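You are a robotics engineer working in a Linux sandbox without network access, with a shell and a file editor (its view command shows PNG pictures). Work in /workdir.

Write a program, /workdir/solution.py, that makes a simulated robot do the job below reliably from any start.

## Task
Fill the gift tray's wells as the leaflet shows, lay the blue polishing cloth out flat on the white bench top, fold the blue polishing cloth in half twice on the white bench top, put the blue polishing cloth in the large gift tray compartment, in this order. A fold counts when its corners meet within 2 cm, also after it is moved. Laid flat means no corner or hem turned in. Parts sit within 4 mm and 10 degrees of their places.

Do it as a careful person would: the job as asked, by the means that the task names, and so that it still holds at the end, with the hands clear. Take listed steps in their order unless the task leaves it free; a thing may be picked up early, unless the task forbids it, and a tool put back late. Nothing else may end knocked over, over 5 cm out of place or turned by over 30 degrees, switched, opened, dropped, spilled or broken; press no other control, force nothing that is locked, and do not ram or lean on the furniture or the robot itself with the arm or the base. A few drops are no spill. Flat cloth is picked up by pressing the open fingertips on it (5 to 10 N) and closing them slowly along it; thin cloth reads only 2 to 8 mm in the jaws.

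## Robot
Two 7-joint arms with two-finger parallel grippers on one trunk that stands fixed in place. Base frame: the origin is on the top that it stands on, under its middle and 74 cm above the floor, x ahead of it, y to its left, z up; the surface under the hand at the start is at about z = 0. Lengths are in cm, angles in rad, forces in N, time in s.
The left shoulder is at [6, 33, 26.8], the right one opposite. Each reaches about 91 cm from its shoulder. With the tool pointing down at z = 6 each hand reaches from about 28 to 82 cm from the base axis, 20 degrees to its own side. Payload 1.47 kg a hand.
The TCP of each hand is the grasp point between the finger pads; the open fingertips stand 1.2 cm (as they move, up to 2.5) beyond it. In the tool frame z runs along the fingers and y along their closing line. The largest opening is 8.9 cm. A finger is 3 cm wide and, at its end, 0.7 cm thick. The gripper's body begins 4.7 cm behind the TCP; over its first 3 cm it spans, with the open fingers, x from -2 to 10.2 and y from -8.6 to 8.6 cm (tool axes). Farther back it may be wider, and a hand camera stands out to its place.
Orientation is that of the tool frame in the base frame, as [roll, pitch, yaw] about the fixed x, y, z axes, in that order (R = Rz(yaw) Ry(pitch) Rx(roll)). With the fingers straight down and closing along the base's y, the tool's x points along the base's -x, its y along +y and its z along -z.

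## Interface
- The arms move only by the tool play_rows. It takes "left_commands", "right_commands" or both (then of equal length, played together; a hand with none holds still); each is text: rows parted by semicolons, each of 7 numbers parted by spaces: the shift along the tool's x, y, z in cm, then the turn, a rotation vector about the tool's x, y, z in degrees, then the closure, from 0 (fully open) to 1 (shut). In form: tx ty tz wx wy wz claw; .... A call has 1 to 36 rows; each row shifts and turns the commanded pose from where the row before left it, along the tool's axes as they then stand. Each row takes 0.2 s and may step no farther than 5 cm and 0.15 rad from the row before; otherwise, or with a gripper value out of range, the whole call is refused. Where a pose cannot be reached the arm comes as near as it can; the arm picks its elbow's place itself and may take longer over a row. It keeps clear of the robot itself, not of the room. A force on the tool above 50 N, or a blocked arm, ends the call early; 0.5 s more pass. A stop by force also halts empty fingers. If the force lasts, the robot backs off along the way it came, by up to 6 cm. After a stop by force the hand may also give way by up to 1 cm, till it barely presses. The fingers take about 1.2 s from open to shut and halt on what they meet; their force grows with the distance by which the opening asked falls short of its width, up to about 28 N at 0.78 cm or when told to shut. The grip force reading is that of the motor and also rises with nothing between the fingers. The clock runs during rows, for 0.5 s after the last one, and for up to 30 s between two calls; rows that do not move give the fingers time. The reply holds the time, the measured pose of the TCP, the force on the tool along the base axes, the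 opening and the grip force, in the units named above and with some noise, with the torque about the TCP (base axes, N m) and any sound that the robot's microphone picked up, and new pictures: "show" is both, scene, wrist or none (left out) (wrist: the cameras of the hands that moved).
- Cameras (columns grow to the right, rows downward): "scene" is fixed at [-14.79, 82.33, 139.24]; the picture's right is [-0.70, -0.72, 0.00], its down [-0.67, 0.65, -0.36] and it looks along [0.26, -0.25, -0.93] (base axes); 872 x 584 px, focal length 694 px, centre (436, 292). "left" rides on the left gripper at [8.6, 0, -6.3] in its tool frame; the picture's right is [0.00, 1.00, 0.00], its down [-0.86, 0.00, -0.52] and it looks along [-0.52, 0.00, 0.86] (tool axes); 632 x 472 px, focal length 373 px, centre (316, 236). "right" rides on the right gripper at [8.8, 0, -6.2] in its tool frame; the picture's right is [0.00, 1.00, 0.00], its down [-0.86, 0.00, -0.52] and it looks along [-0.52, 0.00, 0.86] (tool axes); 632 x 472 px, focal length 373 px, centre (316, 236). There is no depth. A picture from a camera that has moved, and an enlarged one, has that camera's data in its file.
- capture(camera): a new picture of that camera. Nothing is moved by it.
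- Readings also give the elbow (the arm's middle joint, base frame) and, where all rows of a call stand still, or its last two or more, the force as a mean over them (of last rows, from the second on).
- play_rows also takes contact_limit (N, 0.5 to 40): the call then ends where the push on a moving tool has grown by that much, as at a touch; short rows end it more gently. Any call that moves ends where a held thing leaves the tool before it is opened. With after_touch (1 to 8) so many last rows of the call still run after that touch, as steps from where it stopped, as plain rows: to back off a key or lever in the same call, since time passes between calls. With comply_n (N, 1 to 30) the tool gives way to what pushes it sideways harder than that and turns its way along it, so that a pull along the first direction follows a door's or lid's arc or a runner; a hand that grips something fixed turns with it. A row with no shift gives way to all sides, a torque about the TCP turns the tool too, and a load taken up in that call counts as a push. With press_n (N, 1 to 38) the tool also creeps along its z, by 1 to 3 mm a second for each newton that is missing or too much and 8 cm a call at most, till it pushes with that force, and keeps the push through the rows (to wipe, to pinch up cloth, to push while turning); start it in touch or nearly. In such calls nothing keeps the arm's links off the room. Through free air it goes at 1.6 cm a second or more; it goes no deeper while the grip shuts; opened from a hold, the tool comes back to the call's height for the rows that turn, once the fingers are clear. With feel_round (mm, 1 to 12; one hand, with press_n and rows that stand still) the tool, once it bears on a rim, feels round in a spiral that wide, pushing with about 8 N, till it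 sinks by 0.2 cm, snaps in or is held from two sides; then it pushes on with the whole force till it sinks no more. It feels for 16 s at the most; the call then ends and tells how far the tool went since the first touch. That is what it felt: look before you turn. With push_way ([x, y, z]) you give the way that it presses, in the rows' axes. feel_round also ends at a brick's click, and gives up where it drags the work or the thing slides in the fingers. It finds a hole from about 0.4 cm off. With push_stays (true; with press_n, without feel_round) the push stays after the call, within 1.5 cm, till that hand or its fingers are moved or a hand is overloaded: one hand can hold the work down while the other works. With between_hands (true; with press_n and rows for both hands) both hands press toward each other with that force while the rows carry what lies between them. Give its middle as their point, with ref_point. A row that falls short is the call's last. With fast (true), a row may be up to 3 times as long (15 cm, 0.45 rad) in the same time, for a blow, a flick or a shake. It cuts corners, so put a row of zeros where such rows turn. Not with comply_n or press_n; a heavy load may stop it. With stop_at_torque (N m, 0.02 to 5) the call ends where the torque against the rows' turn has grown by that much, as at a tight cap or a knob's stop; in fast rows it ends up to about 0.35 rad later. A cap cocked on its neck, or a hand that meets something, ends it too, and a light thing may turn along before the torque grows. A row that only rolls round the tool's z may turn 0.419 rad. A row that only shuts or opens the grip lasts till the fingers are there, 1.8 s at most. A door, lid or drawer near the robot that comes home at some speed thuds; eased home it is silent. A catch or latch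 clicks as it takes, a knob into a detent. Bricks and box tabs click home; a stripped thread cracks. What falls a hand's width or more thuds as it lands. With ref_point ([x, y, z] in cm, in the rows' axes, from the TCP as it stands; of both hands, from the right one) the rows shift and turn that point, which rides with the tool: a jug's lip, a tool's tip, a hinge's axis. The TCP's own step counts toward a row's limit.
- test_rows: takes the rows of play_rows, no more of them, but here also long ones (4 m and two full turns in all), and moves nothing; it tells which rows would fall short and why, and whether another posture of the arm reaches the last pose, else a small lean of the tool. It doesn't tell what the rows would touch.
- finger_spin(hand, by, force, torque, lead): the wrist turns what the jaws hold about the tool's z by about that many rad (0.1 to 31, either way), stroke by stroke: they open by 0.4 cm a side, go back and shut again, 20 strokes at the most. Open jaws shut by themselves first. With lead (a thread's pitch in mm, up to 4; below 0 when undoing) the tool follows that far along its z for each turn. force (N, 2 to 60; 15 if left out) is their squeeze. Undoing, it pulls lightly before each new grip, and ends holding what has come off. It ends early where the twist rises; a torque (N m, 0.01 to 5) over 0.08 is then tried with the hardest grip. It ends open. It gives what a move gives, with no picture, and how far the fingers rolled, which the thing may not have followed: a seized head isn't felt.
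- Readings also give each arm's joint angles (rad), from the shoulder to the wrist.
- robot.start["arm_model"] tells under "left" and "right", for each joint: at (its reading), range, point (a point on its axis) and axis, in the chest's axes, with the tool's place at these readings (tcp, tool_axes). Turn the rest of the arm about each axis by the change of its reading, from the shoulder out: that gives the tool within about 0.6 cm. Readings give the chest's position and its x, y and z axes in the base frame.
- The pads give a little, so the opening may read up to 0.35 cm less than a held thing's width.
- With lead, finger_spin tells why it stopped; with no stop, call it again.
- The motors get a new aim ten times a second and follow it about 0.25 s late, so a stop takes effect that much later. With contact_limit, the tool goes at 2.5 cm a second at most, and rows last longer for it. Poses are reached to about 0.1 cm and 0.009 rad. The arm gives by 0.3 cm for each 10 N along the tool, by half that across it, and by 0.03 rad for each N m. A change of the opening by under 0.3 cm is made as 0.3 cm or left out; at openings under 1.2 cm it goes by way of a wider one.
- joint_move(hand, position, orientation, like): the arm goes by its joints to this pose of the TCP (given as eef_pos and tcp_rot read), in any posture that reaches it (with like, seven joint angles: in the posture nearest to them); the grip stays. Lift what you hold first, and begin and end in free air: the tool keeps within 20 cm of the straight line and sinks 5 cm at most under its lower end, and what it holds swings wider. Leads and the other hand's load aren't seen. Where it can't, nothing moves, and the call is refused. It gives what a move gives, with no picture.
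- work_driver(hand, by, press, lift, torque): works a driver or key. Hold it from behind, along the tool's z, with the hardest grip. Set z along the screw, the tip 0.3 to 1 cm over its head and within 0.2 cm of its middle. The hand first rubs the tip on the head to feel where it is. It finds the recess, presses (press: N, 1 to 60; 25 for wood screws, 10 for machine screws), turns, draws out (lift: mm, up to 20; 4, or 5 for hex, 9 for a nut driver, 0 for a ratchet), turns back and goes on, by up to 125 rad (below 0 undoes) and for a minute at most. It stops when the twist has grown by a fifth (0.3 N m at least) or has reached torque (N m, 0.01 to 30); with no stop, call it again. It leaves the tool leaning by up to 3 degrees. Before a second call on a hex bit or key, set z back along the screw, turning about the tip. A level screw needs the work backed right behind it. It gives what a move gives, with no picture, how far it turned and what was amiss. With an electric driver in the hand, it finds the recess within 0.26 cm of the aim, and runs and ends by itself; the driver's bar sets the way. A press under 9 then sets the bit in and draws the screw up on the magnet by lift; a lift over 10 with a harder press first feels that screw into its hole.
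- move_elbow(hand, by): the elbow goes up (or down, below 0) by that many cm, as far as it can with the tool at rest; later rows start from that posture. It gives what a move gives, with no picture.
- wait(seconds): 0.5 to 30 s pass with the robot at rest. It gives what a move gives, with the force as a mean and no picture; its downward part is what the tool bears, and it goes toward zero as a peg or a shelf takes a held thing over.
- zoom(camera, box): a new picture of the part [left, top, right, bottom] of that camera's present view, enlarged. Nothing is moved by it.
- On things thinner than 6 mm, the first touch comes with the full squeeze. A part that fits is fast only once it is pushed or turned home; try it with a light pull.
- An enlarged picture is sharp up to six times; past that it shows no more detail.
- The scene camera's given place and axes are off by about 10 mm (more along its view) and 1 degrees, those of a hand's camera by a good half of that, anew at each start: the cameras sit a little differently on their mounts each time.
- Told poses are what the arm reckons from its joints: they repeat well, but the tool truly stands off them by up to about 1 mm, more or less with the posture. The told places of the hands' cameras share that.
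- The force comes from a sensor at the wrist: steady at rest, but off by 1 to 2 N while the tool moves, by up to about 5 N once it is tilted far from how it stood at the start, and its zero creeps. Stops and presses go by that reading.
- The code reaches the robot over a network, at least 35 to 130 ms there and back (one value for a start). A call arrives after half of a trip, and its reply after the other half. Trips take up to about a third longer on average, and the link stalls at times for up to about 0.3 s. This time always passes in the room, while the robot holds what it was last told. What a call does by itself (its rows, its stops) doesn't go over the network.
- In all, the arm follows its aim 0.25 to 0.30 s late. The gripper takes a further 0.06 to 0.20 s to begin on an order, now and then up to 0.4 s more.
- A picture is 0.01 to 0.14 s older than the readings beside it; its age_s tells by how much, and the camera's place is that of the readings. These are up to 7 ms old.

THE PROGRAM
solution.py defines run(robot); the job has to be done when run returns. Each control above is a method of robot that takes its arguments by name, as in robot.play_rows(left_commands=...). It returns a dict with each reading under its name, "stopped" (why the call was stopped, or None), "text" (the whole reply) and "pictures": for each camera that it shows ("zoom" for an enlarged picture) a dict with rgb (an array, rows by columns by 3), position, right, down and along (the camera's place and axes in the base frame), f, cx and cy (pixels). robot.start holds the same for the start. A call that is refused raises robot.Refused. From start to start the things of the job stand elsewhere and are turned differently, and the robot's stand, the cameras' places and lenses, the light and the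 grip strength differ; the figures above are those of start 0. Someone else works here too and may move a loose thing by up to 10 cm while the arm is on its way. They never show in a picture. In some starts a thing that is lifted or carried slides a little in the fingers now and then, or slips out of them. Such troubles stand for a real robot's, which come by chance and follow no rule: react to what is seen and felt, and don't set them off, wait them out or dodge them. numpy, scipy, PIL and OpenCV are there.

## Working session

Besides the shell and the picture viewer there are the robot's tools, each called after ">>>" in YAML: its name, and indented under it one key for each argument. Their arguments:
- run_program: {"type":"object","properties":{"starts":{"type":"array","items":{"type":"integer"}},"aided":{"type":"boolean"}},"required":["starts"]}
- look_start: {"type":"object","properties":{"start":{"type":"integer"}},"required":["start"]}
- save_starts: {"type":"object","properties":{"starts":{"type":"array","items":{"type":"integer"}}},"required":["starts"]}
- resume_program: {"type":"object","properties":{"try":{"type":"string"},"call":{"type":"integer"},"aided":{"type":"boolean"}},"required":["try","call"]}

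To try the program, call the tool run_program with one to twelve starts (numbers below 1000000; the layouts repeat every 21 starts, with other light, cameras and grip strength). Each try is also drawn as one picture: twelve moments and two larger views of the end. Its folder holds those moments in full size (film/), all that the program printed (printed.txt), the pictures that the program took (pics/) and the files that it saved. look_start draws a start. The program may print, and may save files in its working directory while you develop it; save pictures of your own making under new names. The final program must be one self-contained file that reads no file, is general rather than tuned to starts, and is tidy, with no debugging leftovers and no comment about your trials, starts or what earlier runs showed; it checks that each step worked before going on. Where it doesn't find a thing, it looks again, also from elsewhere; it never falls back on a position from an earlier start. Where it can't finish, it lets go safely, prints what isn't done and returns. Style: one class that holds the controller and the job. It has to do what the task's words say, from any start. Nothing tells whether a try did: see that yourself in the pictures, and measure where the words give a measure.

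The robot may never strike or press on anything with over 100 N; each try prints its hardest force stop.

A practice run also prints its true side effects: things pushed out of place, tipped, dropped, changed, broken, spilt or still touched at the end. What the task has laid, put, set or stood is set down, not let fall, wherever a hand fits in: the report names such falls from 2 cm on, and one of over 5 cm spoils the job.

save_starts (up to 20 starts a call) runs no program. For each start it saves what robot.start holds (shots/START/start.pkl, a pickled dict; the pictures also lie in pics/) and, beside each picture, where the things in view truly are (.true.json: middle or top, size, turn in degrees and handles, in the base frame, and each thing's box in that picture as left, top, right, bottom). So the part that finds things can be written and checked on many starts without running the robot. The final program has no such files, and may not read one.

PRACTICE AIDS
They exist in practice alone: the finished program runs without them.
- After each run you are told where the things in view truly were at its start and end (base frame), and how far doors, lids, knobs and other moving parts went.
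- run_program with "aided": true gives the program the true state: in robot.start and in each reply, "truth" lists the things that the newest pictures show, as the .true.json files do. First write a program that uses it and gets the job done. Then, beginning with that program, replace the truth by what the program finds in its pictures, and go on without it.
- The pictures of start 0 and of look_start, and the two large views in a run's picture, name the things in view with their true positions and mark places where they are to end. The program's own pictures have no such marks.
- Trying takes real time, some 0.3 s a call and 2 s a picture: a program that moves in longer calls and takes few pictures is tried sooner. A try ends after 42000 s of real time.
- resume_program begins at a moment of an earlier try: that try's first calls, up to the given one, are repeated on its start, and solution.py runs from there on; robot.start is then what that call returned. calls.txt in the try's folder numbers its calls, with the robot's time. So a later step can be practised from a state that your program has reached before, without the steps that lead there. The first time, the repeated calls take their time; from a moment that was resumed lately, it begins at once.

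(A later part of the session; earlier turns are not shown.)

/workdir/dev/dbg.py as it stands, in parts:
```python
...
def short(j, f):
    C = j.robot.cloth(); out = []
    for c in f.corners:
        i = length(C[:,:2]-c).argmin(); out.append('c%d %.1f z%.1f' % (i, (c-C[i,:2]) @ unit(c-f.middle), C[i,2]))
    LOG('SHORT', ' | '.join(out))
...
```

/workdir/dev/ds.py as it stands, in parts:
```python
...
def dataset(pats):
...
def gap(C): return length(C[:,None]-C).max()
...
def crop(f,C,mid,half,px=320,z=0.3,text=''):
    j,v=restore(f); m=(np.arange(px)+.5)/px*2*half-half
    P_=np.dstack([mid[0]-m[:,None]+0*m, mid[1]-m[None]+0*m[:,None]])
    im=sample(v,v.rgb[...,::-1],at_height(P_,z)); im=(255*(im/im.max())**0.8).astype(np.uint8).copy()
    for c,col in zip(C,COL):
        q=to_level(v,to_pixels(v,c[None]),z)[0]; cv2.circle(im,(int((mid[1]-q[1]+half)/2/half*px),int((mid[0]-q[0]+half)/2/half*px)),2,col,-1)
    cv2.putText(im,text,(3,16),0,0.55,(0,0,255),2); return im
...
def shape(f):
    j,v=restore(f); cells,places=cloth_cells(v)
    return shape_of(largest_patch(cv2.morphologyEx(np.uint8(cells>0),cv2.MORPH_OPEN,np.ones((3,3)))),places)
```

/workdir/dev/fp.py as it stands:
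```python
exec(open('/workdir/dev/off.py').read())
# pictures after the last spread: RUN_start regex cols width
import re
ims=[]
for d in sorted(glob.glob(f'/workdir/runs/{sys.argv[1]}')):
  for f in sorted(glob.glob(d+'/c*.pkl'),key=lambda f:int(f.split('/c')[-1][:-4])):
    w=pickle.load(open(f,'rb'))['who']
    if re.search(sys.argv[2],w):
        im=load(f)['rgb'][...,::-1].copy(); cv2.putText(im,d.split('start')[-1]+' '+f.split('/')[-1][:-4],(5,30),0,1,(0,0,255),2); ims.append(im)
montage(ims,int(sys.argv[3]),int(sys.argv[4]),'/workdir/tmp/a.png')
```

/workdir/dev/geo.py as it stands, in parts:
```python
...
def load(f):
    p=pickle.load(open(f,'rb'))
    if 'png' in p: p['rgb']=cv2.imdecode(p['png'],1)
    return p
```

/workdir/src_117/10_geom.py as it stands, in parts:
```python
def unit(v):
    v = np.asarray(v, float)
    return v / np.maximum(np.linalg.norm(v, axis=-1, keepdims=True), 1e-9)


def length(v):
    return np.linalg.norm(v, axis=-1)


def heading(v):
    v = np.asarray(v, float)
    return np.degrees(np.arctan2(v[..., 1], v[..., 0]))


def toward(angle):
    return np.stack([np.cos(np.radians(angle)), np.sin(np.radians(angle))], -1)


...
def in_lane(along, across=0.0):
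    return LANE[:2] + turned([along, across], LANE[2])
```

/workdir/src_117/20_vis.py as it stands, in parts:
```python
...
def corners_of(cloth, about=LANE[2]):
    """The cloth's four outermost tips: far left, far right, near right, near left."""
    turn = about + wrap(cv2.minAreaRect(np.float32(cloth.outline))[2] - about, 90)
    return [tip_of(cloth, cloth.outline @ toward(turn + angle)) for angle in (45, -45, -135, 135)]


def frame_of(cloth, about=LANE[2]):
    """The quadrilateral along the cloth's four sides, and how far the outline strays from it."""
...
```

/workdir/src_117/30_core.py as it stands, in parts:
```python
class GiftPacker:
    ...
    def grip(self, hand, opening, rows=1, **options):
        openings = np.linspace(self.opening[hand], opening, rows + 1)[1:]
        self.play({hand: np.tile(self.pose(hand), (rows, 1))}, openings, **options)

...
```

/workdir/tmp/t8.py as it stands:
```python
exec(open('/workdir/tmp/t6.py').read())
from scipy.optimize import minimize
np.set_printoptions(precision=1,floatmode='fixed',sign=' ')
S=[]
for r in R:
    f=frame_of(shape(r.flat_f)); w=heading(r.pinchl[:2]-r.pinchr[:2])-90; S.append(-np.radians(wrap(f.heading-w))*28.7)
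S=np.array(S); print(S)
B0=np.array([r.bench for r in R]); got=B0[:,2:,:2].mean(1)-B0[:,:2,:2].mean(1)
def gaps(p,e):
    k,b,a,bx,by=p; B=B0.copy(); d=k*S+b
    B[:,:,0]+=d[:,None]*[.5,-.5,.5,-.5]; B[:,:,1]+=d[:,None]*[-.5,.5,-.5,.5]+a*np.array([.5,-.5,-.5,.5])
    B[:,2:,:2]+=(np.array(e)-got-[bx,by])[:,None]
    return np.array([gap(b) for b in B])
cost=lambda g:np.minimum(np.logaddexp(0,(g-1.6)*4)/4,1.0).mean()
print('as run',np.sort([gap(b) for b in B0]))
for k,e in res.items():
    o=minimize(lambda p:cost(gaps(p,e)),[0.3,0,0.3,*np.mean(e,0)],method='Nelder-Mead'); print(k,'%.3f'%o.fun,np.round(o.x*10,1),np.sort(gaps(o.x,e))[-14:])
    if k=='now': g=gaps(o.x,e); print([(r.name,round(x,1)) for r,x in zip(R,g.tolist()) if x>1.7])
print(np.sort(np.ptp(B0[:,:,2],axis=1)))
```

```bash
cd /workdir && cat > tmp/t9.py <<'E'
exec(open('/workdir/dev/ds.py').read())
R=[r for r in pickle.load(open('/workdir/tmp/R2.pkl','rb')) if gap(r.bench)<4]
np.set_printoptions(precision=1,floatmode='fixed',sign=' ')
for r in R:
    c=r.edge1_c; f=frame_of(c,0); E=r.edge1; B=r.bench; fs=frame_of(r.strip_c,-114)
    far=f.corners[:2].mean(0); near=far-f.sides[1::2].mean()*toward(f.heading)
    up=lambda p:(r.end[:2]+(p-r.grip[:2])*[-1,1])
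    print(f'{r.name:7}{r.par}','h%4.1f'%f.heading,f.sides[[1,3]],fs.sides[[1,3]],'low-far',(B[:2,:2]-far-[0,7.2]).T.ravel(),'up-aim',(B[2:,:2]-up(near+[0,7.2])).T.ravel(),'z',E[2:,2],'lowmoved',(B-E)[:2,:2].mean(0))
E
python3 tmp/t9.py; python3 dev/fp.py '117_start8[789]' 'fold_across>steer|fold_across>slip' 4 450
```

```text
096_51 shsh h 1.1 [ 28.9  29.5] [ 28.9  29.9] low-far [-0.6  0.0  0.2  0.1] up-aim [ 0.4  0.8  0.8  0.3] z [ 2.4 -0.6] lowmoved [ 0.4  0.3]
096_56 hshs h-0.8 [ 26.8  30.0] [ 29.6  28.6] low-far [ 0.2 -0.2 -1.1 -0.4] up-aim [ 0.9  0.5 -1.0 -1.1] z [ 2.2 -0.2] lowmoved [ 0.2  0.1]
096_59 hshs h-0.2 [ 29.0  30.0] [ 29.3  29.1] low-far [ 0.3 -0.3 -0.6 -0.1] up-aim [ 1.1 -0.1  0.1 -0.7] z [ 1.6  0.6] lowmoved [ 0.2  0.1]
096_61 shsh h 0.8 [ 29.0  29.2] [ 29.2  30.3] low-far [-1.3  0.1  0.1  0.1] up-aim [ 0.8  1.3 -0.3 -1.7] z [ 1.2 -1.1] lowmoved [ 0.1  0.1]
100_63 hshs h-1.6 [ 27.7  30.7] [ 29.5  29.4] low-far [ 0.7 -0.3 -1.0 -0.3] up-aim [ 1.0 -0.4 -0.4 -0.4] z [ 1.5  0.1] lowmoved [ 0.3  0.1]
100_64 shsh h 1.5 [ 28.0  29.2] [ 29.4  28.7] low-far [-0.3 -0.6 -0.6 -0.3] up-aim [ 1.4  1.2 -0.4 -0.3] z [-0.4 -0.6] lowmoved [ 0.4  0.2]
100_65 shsh h 2.2 [ 29.2  28.9] [ 29.6  29.1] low-far [-1.7 -0.3 -1.6 -0.2] up-aim [ 0.4  0.0  0.6 -0.3] z [ 0.8 -0.8] lowmoved [ 0.2  0.3]
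100_66 hshs h-1.6 [ 28.2  30.2] [ 29.4  29.6] low-far [ 0.6  0.2 -0.9 -0.4] up-aim [ 1.1 -0.3 -0.7 -0.9] z [ 2.3  0.4] lowmoved [ 0.5 -0.1]
100_68 shsh h 1.6 [ 28.7  29.3] [ 28.5  29.2] low-far [ 0.1  0.3 -0.8 -0.1] up-aim [ 0.2 -0.2  0.6 -0.2] z [ 1.9  0.1] lowmoved [ 0.5  0.2]
100_69 hshs h 0.8 [ 28.5  30.0] [ 28.9  29.5] low-far [ 0.4 -0.2 -0.8  0.0] up-aim [ 0.7 -1.0 -0.4  0.2] z [ 1.4  1.3] lowmoved [ 0.3  0.1]
100_70 hshs h 0.9 [ 28.1  29.9] [ 29.9  29.0] low-far [ 0.4 -0.5 -1.0 -0.3] up-aim [ 0.4 -0.1 -0.8 -1.3] z [ 1.1  0.8] lowmoved [ 0.4  0.4]
100_71 shsh h 1.9 [ 29.0  28.8] [ 29.1  29.3] low-far [-0.3 -0.1 -0.0 -0.5] up-aim [-0.3  0.3  0.3 -0.5] z [ 0.9 -1.2] lowmoved [ 0.4  0.6]
100_73 shsh h 0.9 [ 29.0  29.4] [ 29.6  28.8] low-far [-1.6 -0.2 -1.6 -0.6] up-aim [-0.1  0.0 -0.2 -0.2] z [ 1.7  0.6] lowmoved [-0.1  0.1]
100_74 hshs h 1.2 [ 28.4  28.6] [ 29.5  28.6] low-far [-0.4 -0.4 -0.1  0.1] up-aim [ 1.0  0.8  0.4  0.2] z [-0.2 -1.1] lowmoved [ 0.2  0.1]
105_75 hshs h 0.6 [ 28.3  29.1] [ 29.6  28.7] low-far [-0.2  0.1 -0.7 -0.6] up-aim [ 0.5  0.2 -0.3 -0.6] z [ 0.0 -0.3] lowmoved [ 0.2  0.0]
105_76 shsh h 1.2 [ 29.2  29.2] [ 29.5  29.4] low-far [-0.3  0.1 -0.5 -0.3] up-aim [ 0.3  0.4  0.0 -0.7] z [ 0.4 -1.0] lowmoved [ 0.2  0.2]
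105_79 shsh h 0.7 [ 29.2  29.2] [ 29.2  29.5] low-far [-0.6  0.1 -0.0  0.1] up-aim [ 0.8  0.6  0.0 -0.7] z [ 0.8 -0.6] lowmoved [ 0.4  0.6]
105_80 shsh h 0.6 [ 28.4  29.5] [ 29.1  29.4] low-far [ 0.1  0.0 -0.5  0.2] up-aim [ 0.4  0.5  0.0 -0.2] z [ 0.7  0.3] lowmoved [ 0.2  0.5]
105_81 shsh h 0.4 [ 29.3  28.6] [ 29.4  29.0] low-far [-0.4 -0.2 -0.0 -0.0] up-aim [ 0.3  1.1  0.0 -0.5] z [ 0.9 -0.7] lowmoved [ 0.4  0.2]
105_82 shsh h 1.8 [ 29.1  29.3] [ 29.4  29.5] low-far [-1.1 -0.4 -0.3 -0.3] up-aim [ 0.3  1.3  0.3 -0.8] z [ 0.6 -0.9] lowmoved [ 0.0 -0.1]
105_84 shsh h 1.6 [ 29.2  29.1] [ 29.5  28.9] low-far [-0.7 -0.2 -0.3 -0.2] up-aim [ 0.1  0.6  0.3 -0.1] z [ 0.8 -0.6] lowmoved [ 0.0 -0.1]
105_85 shsh h 2.3 [ 28.9  28.6] [ 29.1  29.0] low-far [-1.2 -0.2  0.0 -0.4] up-aim [-0.0  1.2  0.7  0.2] z [ 0.7 -1.4] lowmoved [ 0.1  0.0]
105_86 shsh h-0.5 [ 28.3  29.6] [ 29.5  29.4] low-far [-0.4  0.4 -0.2 -0.3] up-aim [ 0.5  1.1 -0.4 -1.1] z [ 0.6  0.3] lowmoved [ 0.0  0.1]
117_87 shsh h 2.9 [ 29.2  29.5] [ 29.9  28.7] low-far [-0.1 -0.3 -0.7 -0.7] up-aim [-0.1 -0.5  0.2 -0.1] z [ 1.1  0.6] lowmoved [ 0.1  0.2]
117_88 hshs h-2.0 [ 27.7  30.2] [ 29.6  28.8] low-far [ 0.3 -0.3 -0.3 -0.3] up-aim [ 1.6 -0.4 -1.5 -2.4] z [ 1.8  1.0] lowmoved [ 0.1  0.0]
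117_89 shsh h 2.9 [ 29.2  28.8] [ 29.0  29.5] low-far [-0.9 -0.3 -0.3  0.0] up-aim [ 0.7  0.5 -0.0 -0.8] z [ 0.3 -0.8] lowmoved [ 0.2  0.0]
117_90 hshs h 0.4 [ 27.8  29.6] [ 28.9  29.0] low-far [ 0.2 -0.8 -1.2  0.0] up-aim [ 1.8  0.3 -0.8 -0.0] z [-1.2 -0.6] lowmoved [ 0.2  0.0]
117_91 shsh h 0.3 [ 29.0  29.9] [ 29.1  30.1] low-far [-0.8 -0.2  0.0 -0.1] up-aim [ 0.6  1.7 -0.1 -1.1] z [ 0.5 -0.2] lowmoved [-0.1  0.1]
117_92 hshs h 1.1 [ 28.0  30.2] [ 29.1  29.4] low-far [ 0.3 -0.5 -0.7 -0.3] up-aim [ 1.3 -0.3 -0.6 -0.3] z [ 2.3  0.9] lowmoved [ 0.2  0.1]
117_92 shsh h 0.7 [ 29.2  28.5] [ 28.9  28.8] low-far [ 0.1  0.1 -0.6 -0.2] up-aim [ 0.7  0.5 -0.1 -0.1] z [ 0.8 -0.9] lowmoved [ 0.1  0.1]
117_93 hshs h 2.1 [ 28.6  30.5] [ 29.3  29.5] low-far [-0.0 -1.0 -0.3 -0.1] up-aim [ 1.1 -0.2 -0.2 -1.3] z [ 2.1  1.2] lowmoved [ 0.1 -0.1]
117_94 shsh h 1.4 [ 29.5  28.8] [ 29.6  29.1] low-far [-0.7 -0.3 -0.1 -0.5] up-aim [ 0.2  0.7  0.2 -0.3] z [-0.1 -0.9] lowmoved [ 0.0  0.1]
117_95 shsh h 0.4 [ 28.7  29.9] [ 29.2  29.9] low-far [-0.8 -0.5 -0.3 -0.4] up-aim [ 0.6  1.1 -0.1 -0.7] z [ 0.2 -0.6] lowmoved [ 0.0  0.1]
117_97 shsh h 1.8 [ 29.9  28.8] [ 29.6  30.2] low-far [-1.1  0.3 -0.2 -0.3] up-aim [-0.1  1.0  0.6 -1.4] z [ 1.2 -0.9] lowmoved [ 0.1  0.1]
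117_98 shsh h 0.7 [ 27.8  29.9] [ 29.2  29.6] low-far [-0.7  0.3 -0.3 -0.5] up-aim [ 0.4  1.1 -0.2 -0.6] z [ 0.8 -0.8] lowmoved [ 0.0  0.3]
```

View /workdir/tmp/a.png

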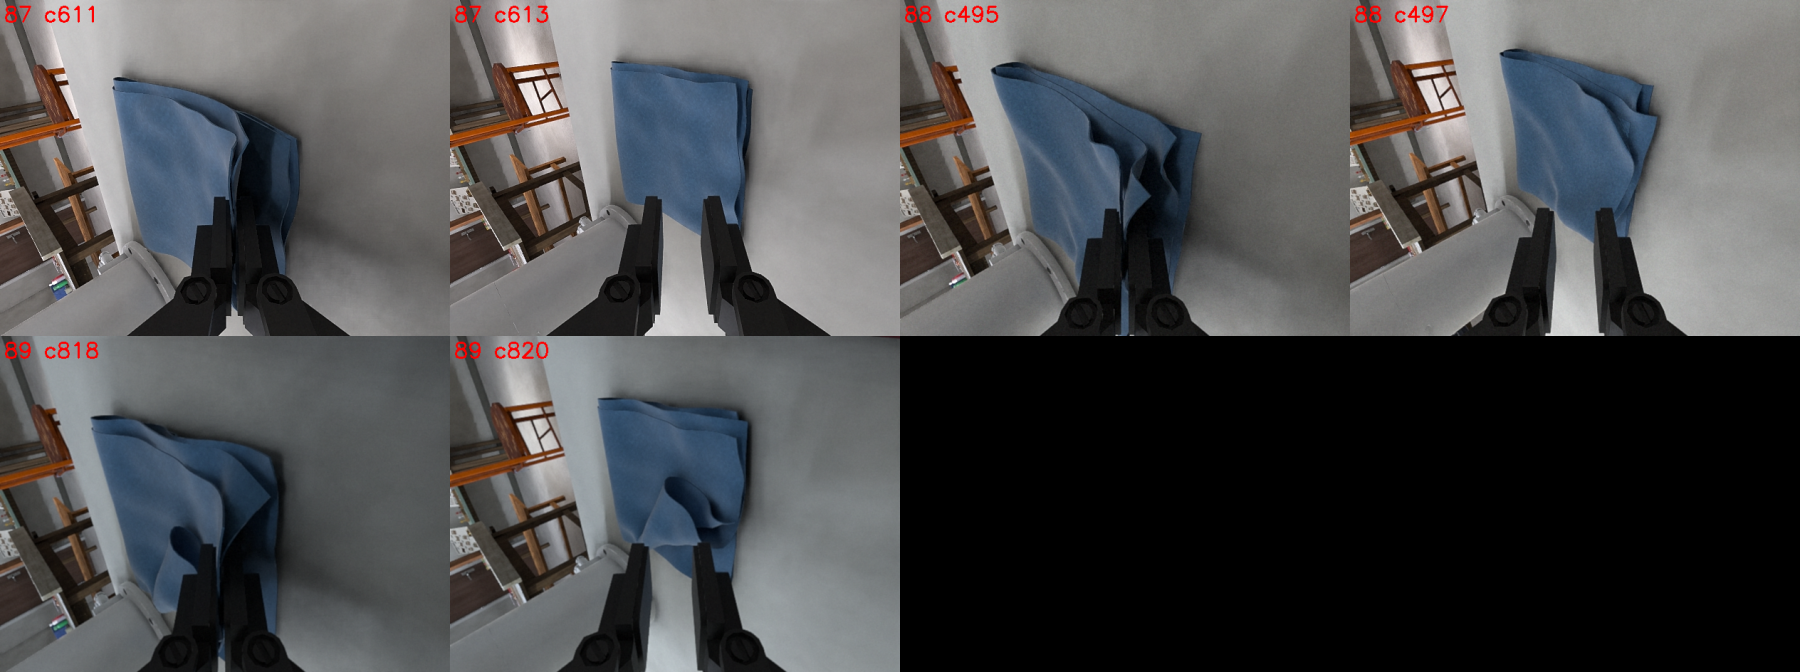

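```bash
cd /workdir && cat > tmp/t10.py <<'E'
import io,contextlib,itertools
with contextlib.redirect_stdout(io.StringIO()): exec(open('/workdir/tmp/t8.py').read().split("print('as run'")[0])
X={};Y={}
for r,g in zip(R,got):
    c=r.edge1_c; f=frame_of(c,0); T=np.array([t.xy for t in corners_of(c,0)]); F=f.corners; fs=frame_of(r.strip_c,-114); Ts=np.array([t.xy for t in corners_of(r.strip_c,-114)])
    far=F[:2].mean(0); size=fs.sides[1::2].mean(); near=far-size*toward(f.heading); M=(T+F)/2
    for k,(a,b) in dict(code=(far[0],near[0]),F_side=(F[0,0],F[0,0]-fs.sides[3]),F_mean=(F[0,0],near[0]),T_side=(T[0,0],T[0,0]-length(Ts[0]-Ts[3])),T_mean=(T[0,0],near[0]),TT=(T[0,0],T[3,0]),MM=(M[0,0],M[3,0]),
        const=(far[0],far[0]-29.2),M_mean=(M[0,0],near[0]),mid=(c.middle[0]+14.6,c.middle[0]-14.6)).items(): X.setdefault(k,[]).append(g[0]-(r.end[0]-b+r.grip[0]-a))
    for k,(a,b) in dict(code=(far[1],near[1]),FF=(F[0,1],F[3,1]),TT=(T[0,1],T[3,1]),MM=(M[0,1],M[3,1]),FT=(F[0,1],T[3,1]),cT=((far[1]+T[0,1])/2,(near[1]+T[3,1])/2),
        T4=(T[:2,1].mean(),T[2:,1].mean())).items(): Y.setdefault(k,[]).append(g[1]-(r.end[1]+b-r.grip[1]-a))
def ev(x,y):
    e=np.c_[X[x],Y[y]]; o=minimize(lambda p:cost(gaps(p,e)),[0.5,0,0.4,*np.mean(e,0)],method='Nelder-Mead'); print(x,y,'sd',np.round(np.std(e,0)*10,1),'%.3f'%o.fun,np.round(o.x*10,1),np.sort(gaps(o.x,e))[-8:])
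for x in X: ev(x,'MM')
for y in Y: ev('code',y)
E
python3 tmp/t10.py
```

```text
code MM sd [ 5.1  4.6] 0.142 [ 5.9  0.0  4.2  5.3  1.0] [ 1.7  1.8  1.9  1.9  1.9  2.0  2.0  2.3]
F_side MM sd [ 5.7  4.6] 0.136 [ 5.7 -0.2  4.5  7.1  0.9] [ 1.7  1.8  1.8  1.9  2.0  2.0  2.0  2.1]
F_mean MM sd [ 4.8  4.6] 0.125 [ 5.9 -0.0  4.4  6.6  1.0] [ 1.6  1.7  1.8  1.8  1.8  1.9  2.0  2.1]
T_side MM sd [ 7.2  4.6] 0.182 [ 6.2  0.1  3.6  6.9  0.9] [ 1.9  2.0  2.0  2.0  2.1  2.1  2.2  2.3]
T_mean MM sd [ 4.8  4.6] 0.128 [ 6.0  0.5  4.4  2.0  1.1] [ 1.7  1.7  1.7  1.8  2.0  2.0  2.1  2.1]
TT MM sd [ 6.0  4.6] 0.163 [ 6.4  0.0  2.7  4.4 -0.0] [ 1.8  1.8  1.9  1.9  2.1  2.1  2.3  2.3]
MM MM sd [ 5.4  4.6] 0.149 [ 6.4  0.0  2.7  4.9  0.6] [ 1.7  1.8  1.8  1.8  2.1  2.1  2.1  2.3]
const MM sd [ 5.7  4.6] 0.157 [ 6.0  0.0  3.9  6.4  1.1] [ 1.7  1.8  1.9  2.0  2.0  2.0  2.1  2.3]
M_mean MM sd [ 4.6  4.6] 0.123 [ 6.0  0.5  4.4  4.1  1.2] [ 1.6  1.7  1.7  1.9  1.9  1.9  2.0  2.1]
mid MM sd [ 4.8  4.6] 0.134 [ 5.9  0.0  4.2  7.4  1.2] [ 1.7  1.7  1.8  1.8  1.9  2.0  2.1  2.2]
code code sd [ 5.1  5.2] 0.158 [ 6.0 -0.0  5.0  6.0  0.9] [ 1.7  1.8  1.9  1.9  2.0  2.1  2.1  2.9]
code FF sd [ 5.1  5.6] 0.168 [ 6.2  0.3  4.7  5.7  0.2] [ 1.8  1.8  1.8  1.9  1.9  2.1  2.3  2.7]
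code TT sd [ 5.1  4.7] 0.134 [ 6.2  0.5  3.7  4.9  3.3] [ 1.7  1.7  1.8  1.9  1.9  1.9  2.0  2.1]
code MM sd [ 5.1  4.6] 0.142 [ 5.9  0.0  4.2  5.3  1.0] [ 1.7  1.8  1.9  1.9  1.9  2.0  2.0  2.3]
code FT sd [ 5.1  5.8] 0.157 [ 6.1  0.0  3.1  5.4  8.8] [ 1.7  1.8  1.8  1.9  2.0  2.0  2.0  2.3]
code cT sd [ 5.1  4.4] 0.141 [ 5.9  0.4  4.6  5.1  1.6] [ 1.6  1.7  1.7  1.8  1.9  1.9  2.1  2.3]
code T4 sd [ 5.1  4.0] 0.128 [ 6.0  0.1  4.2  5.4  1.6] [ 1.7  1.7  1.7  1.8  1.8  1.9  2.0  2.2]
```

```bash
cd /workdir && cat > tmp/t11.py <<'E'
exec(open('/workdir/dev/ds.py').read())
R=[r for r in dataset(['09?_*','10[0-5]_*','117_*']) if hasattr(r,'laid') and hasattr(r,'pinchl')]
D=[]
for r in R:
    C=r.flat[:,:2]; m=C.mean(0); F=C+unit(C-m)*r.short[:,None]; h=heading(F[2]+F[3]-F[0]-F[1])-90
    for e,(n,f,p) in enumerate([(0,1,r.pinchr),(3,2,r.pinchl)]):
        D.append([e,r.par=='shsh',(p[:2]-(F[n]+F[f])/2)@toward(h),(r.laid[n]-r.laid[f])[:2]@toward(-24),(r.laid[n,:2]-in_lane(-9.3))@toward(-24),(r.laid[f,:2]-in_lane(-9.3))@toward(-24),int(r.name[:3])])
D=np.array(D); D=D[abs(D[:,3])<2]
im=np.full((600,900,3),255,np.uint8)
for e,p,x,y,*_ in D: cv2.circle(im,(int(400+x*500),int(200-y*150)),5,(0,0,255) if e else (255,0,0),-1 if p else 1)
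cv2.line(im,(400,0),(400,600),0); cv2.line(im,(0,200),(900,200),0); cv2.imwrite('/workdir/tmp/a.png',im)
for e in (0,1):
    d=D[D[:,0]==e]; print(e,len(d),np.polyfit(d[:,2],d[:,3],1),d[:,2].std(),np.corrcoef(d[:,2],d[:,3])[0,1])
    for p in (0,1): q=d[(d[:,1]==p)&(d[:,6]>=100)]; print('  ',p,q[:,2:6].mean(0),q[:,2:6].std(0))
E
python3 tmp/t11.py
```

```text
0 53 [ 0.44 -0.11] 0.18132668408138752 0.14117015686311798
   0 [ 0.02 -0.35 12.25 12.59] [0.25 0.36 0.51 0.37]
   1 [ 0.09 -0.08 12.48 12.56] [0.15 0.54 0.44 0.44]
1 53 [-0.38 -0.46] 0.16986049833154593 -0.11086838254967239
   0 [ 0.17 -0.62 12.   12.62] [0.19 0.67 0.78 0.52]
   1 [ 0.2  -0.64 12.06 12.71] [0.18 0.43 0.45 0.23]
```

```bash
cd /workdir && cat > tmp/t12.py <<'E'
exec(open('/workdir/dev/ds.py').read())
R=[r for r in dataset(['117_start9[0387]']) if hasattr(r,'bench')]
ims=[[crop(getattr(r,k+'_f'),getattr(r,k),shape(getattr(r,k+'_f')).middle,h,440,text=r.name+r.par) for r in R] for k,h in [('flat',21),('edge1',17)]]
cv2.imwrite('/workdir/tmp/a.png',np.vstack([np.hstack(i) for i in ims]))
for r in R:
    f=frame_of(shape(r.flat_f)); print(r.name,f.sides,length(f.corners[:2]-f.corners[2:]),length(r.flat[:2]-r.flat[2:]),length(r.flat-np.roll(r.flat,1,0)))
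E
python3 tmp/t12.py
```

```text
117_90 [27.95 28.93 28.47 27.75] [41.   38.93] [40.63 39.43] [27.9  28.74 28.2  28.4 ]
117_93 [29.18 28.75 28.86 28.7 ] [41.54 40.11] [41.06 39.92] [28.5  29.22 28.28 28.54]
117_97 [28.58 28.62 29.25 28.81] [39.98 41.5 ] [39.1  40.14] [28.39 28.37 27.75 27.56]
117_98 [28.84 28.19 28.89 28.77] [39.76 41.33] [39.51 40.67] [28.54 28.04 28.07 28.78]
```

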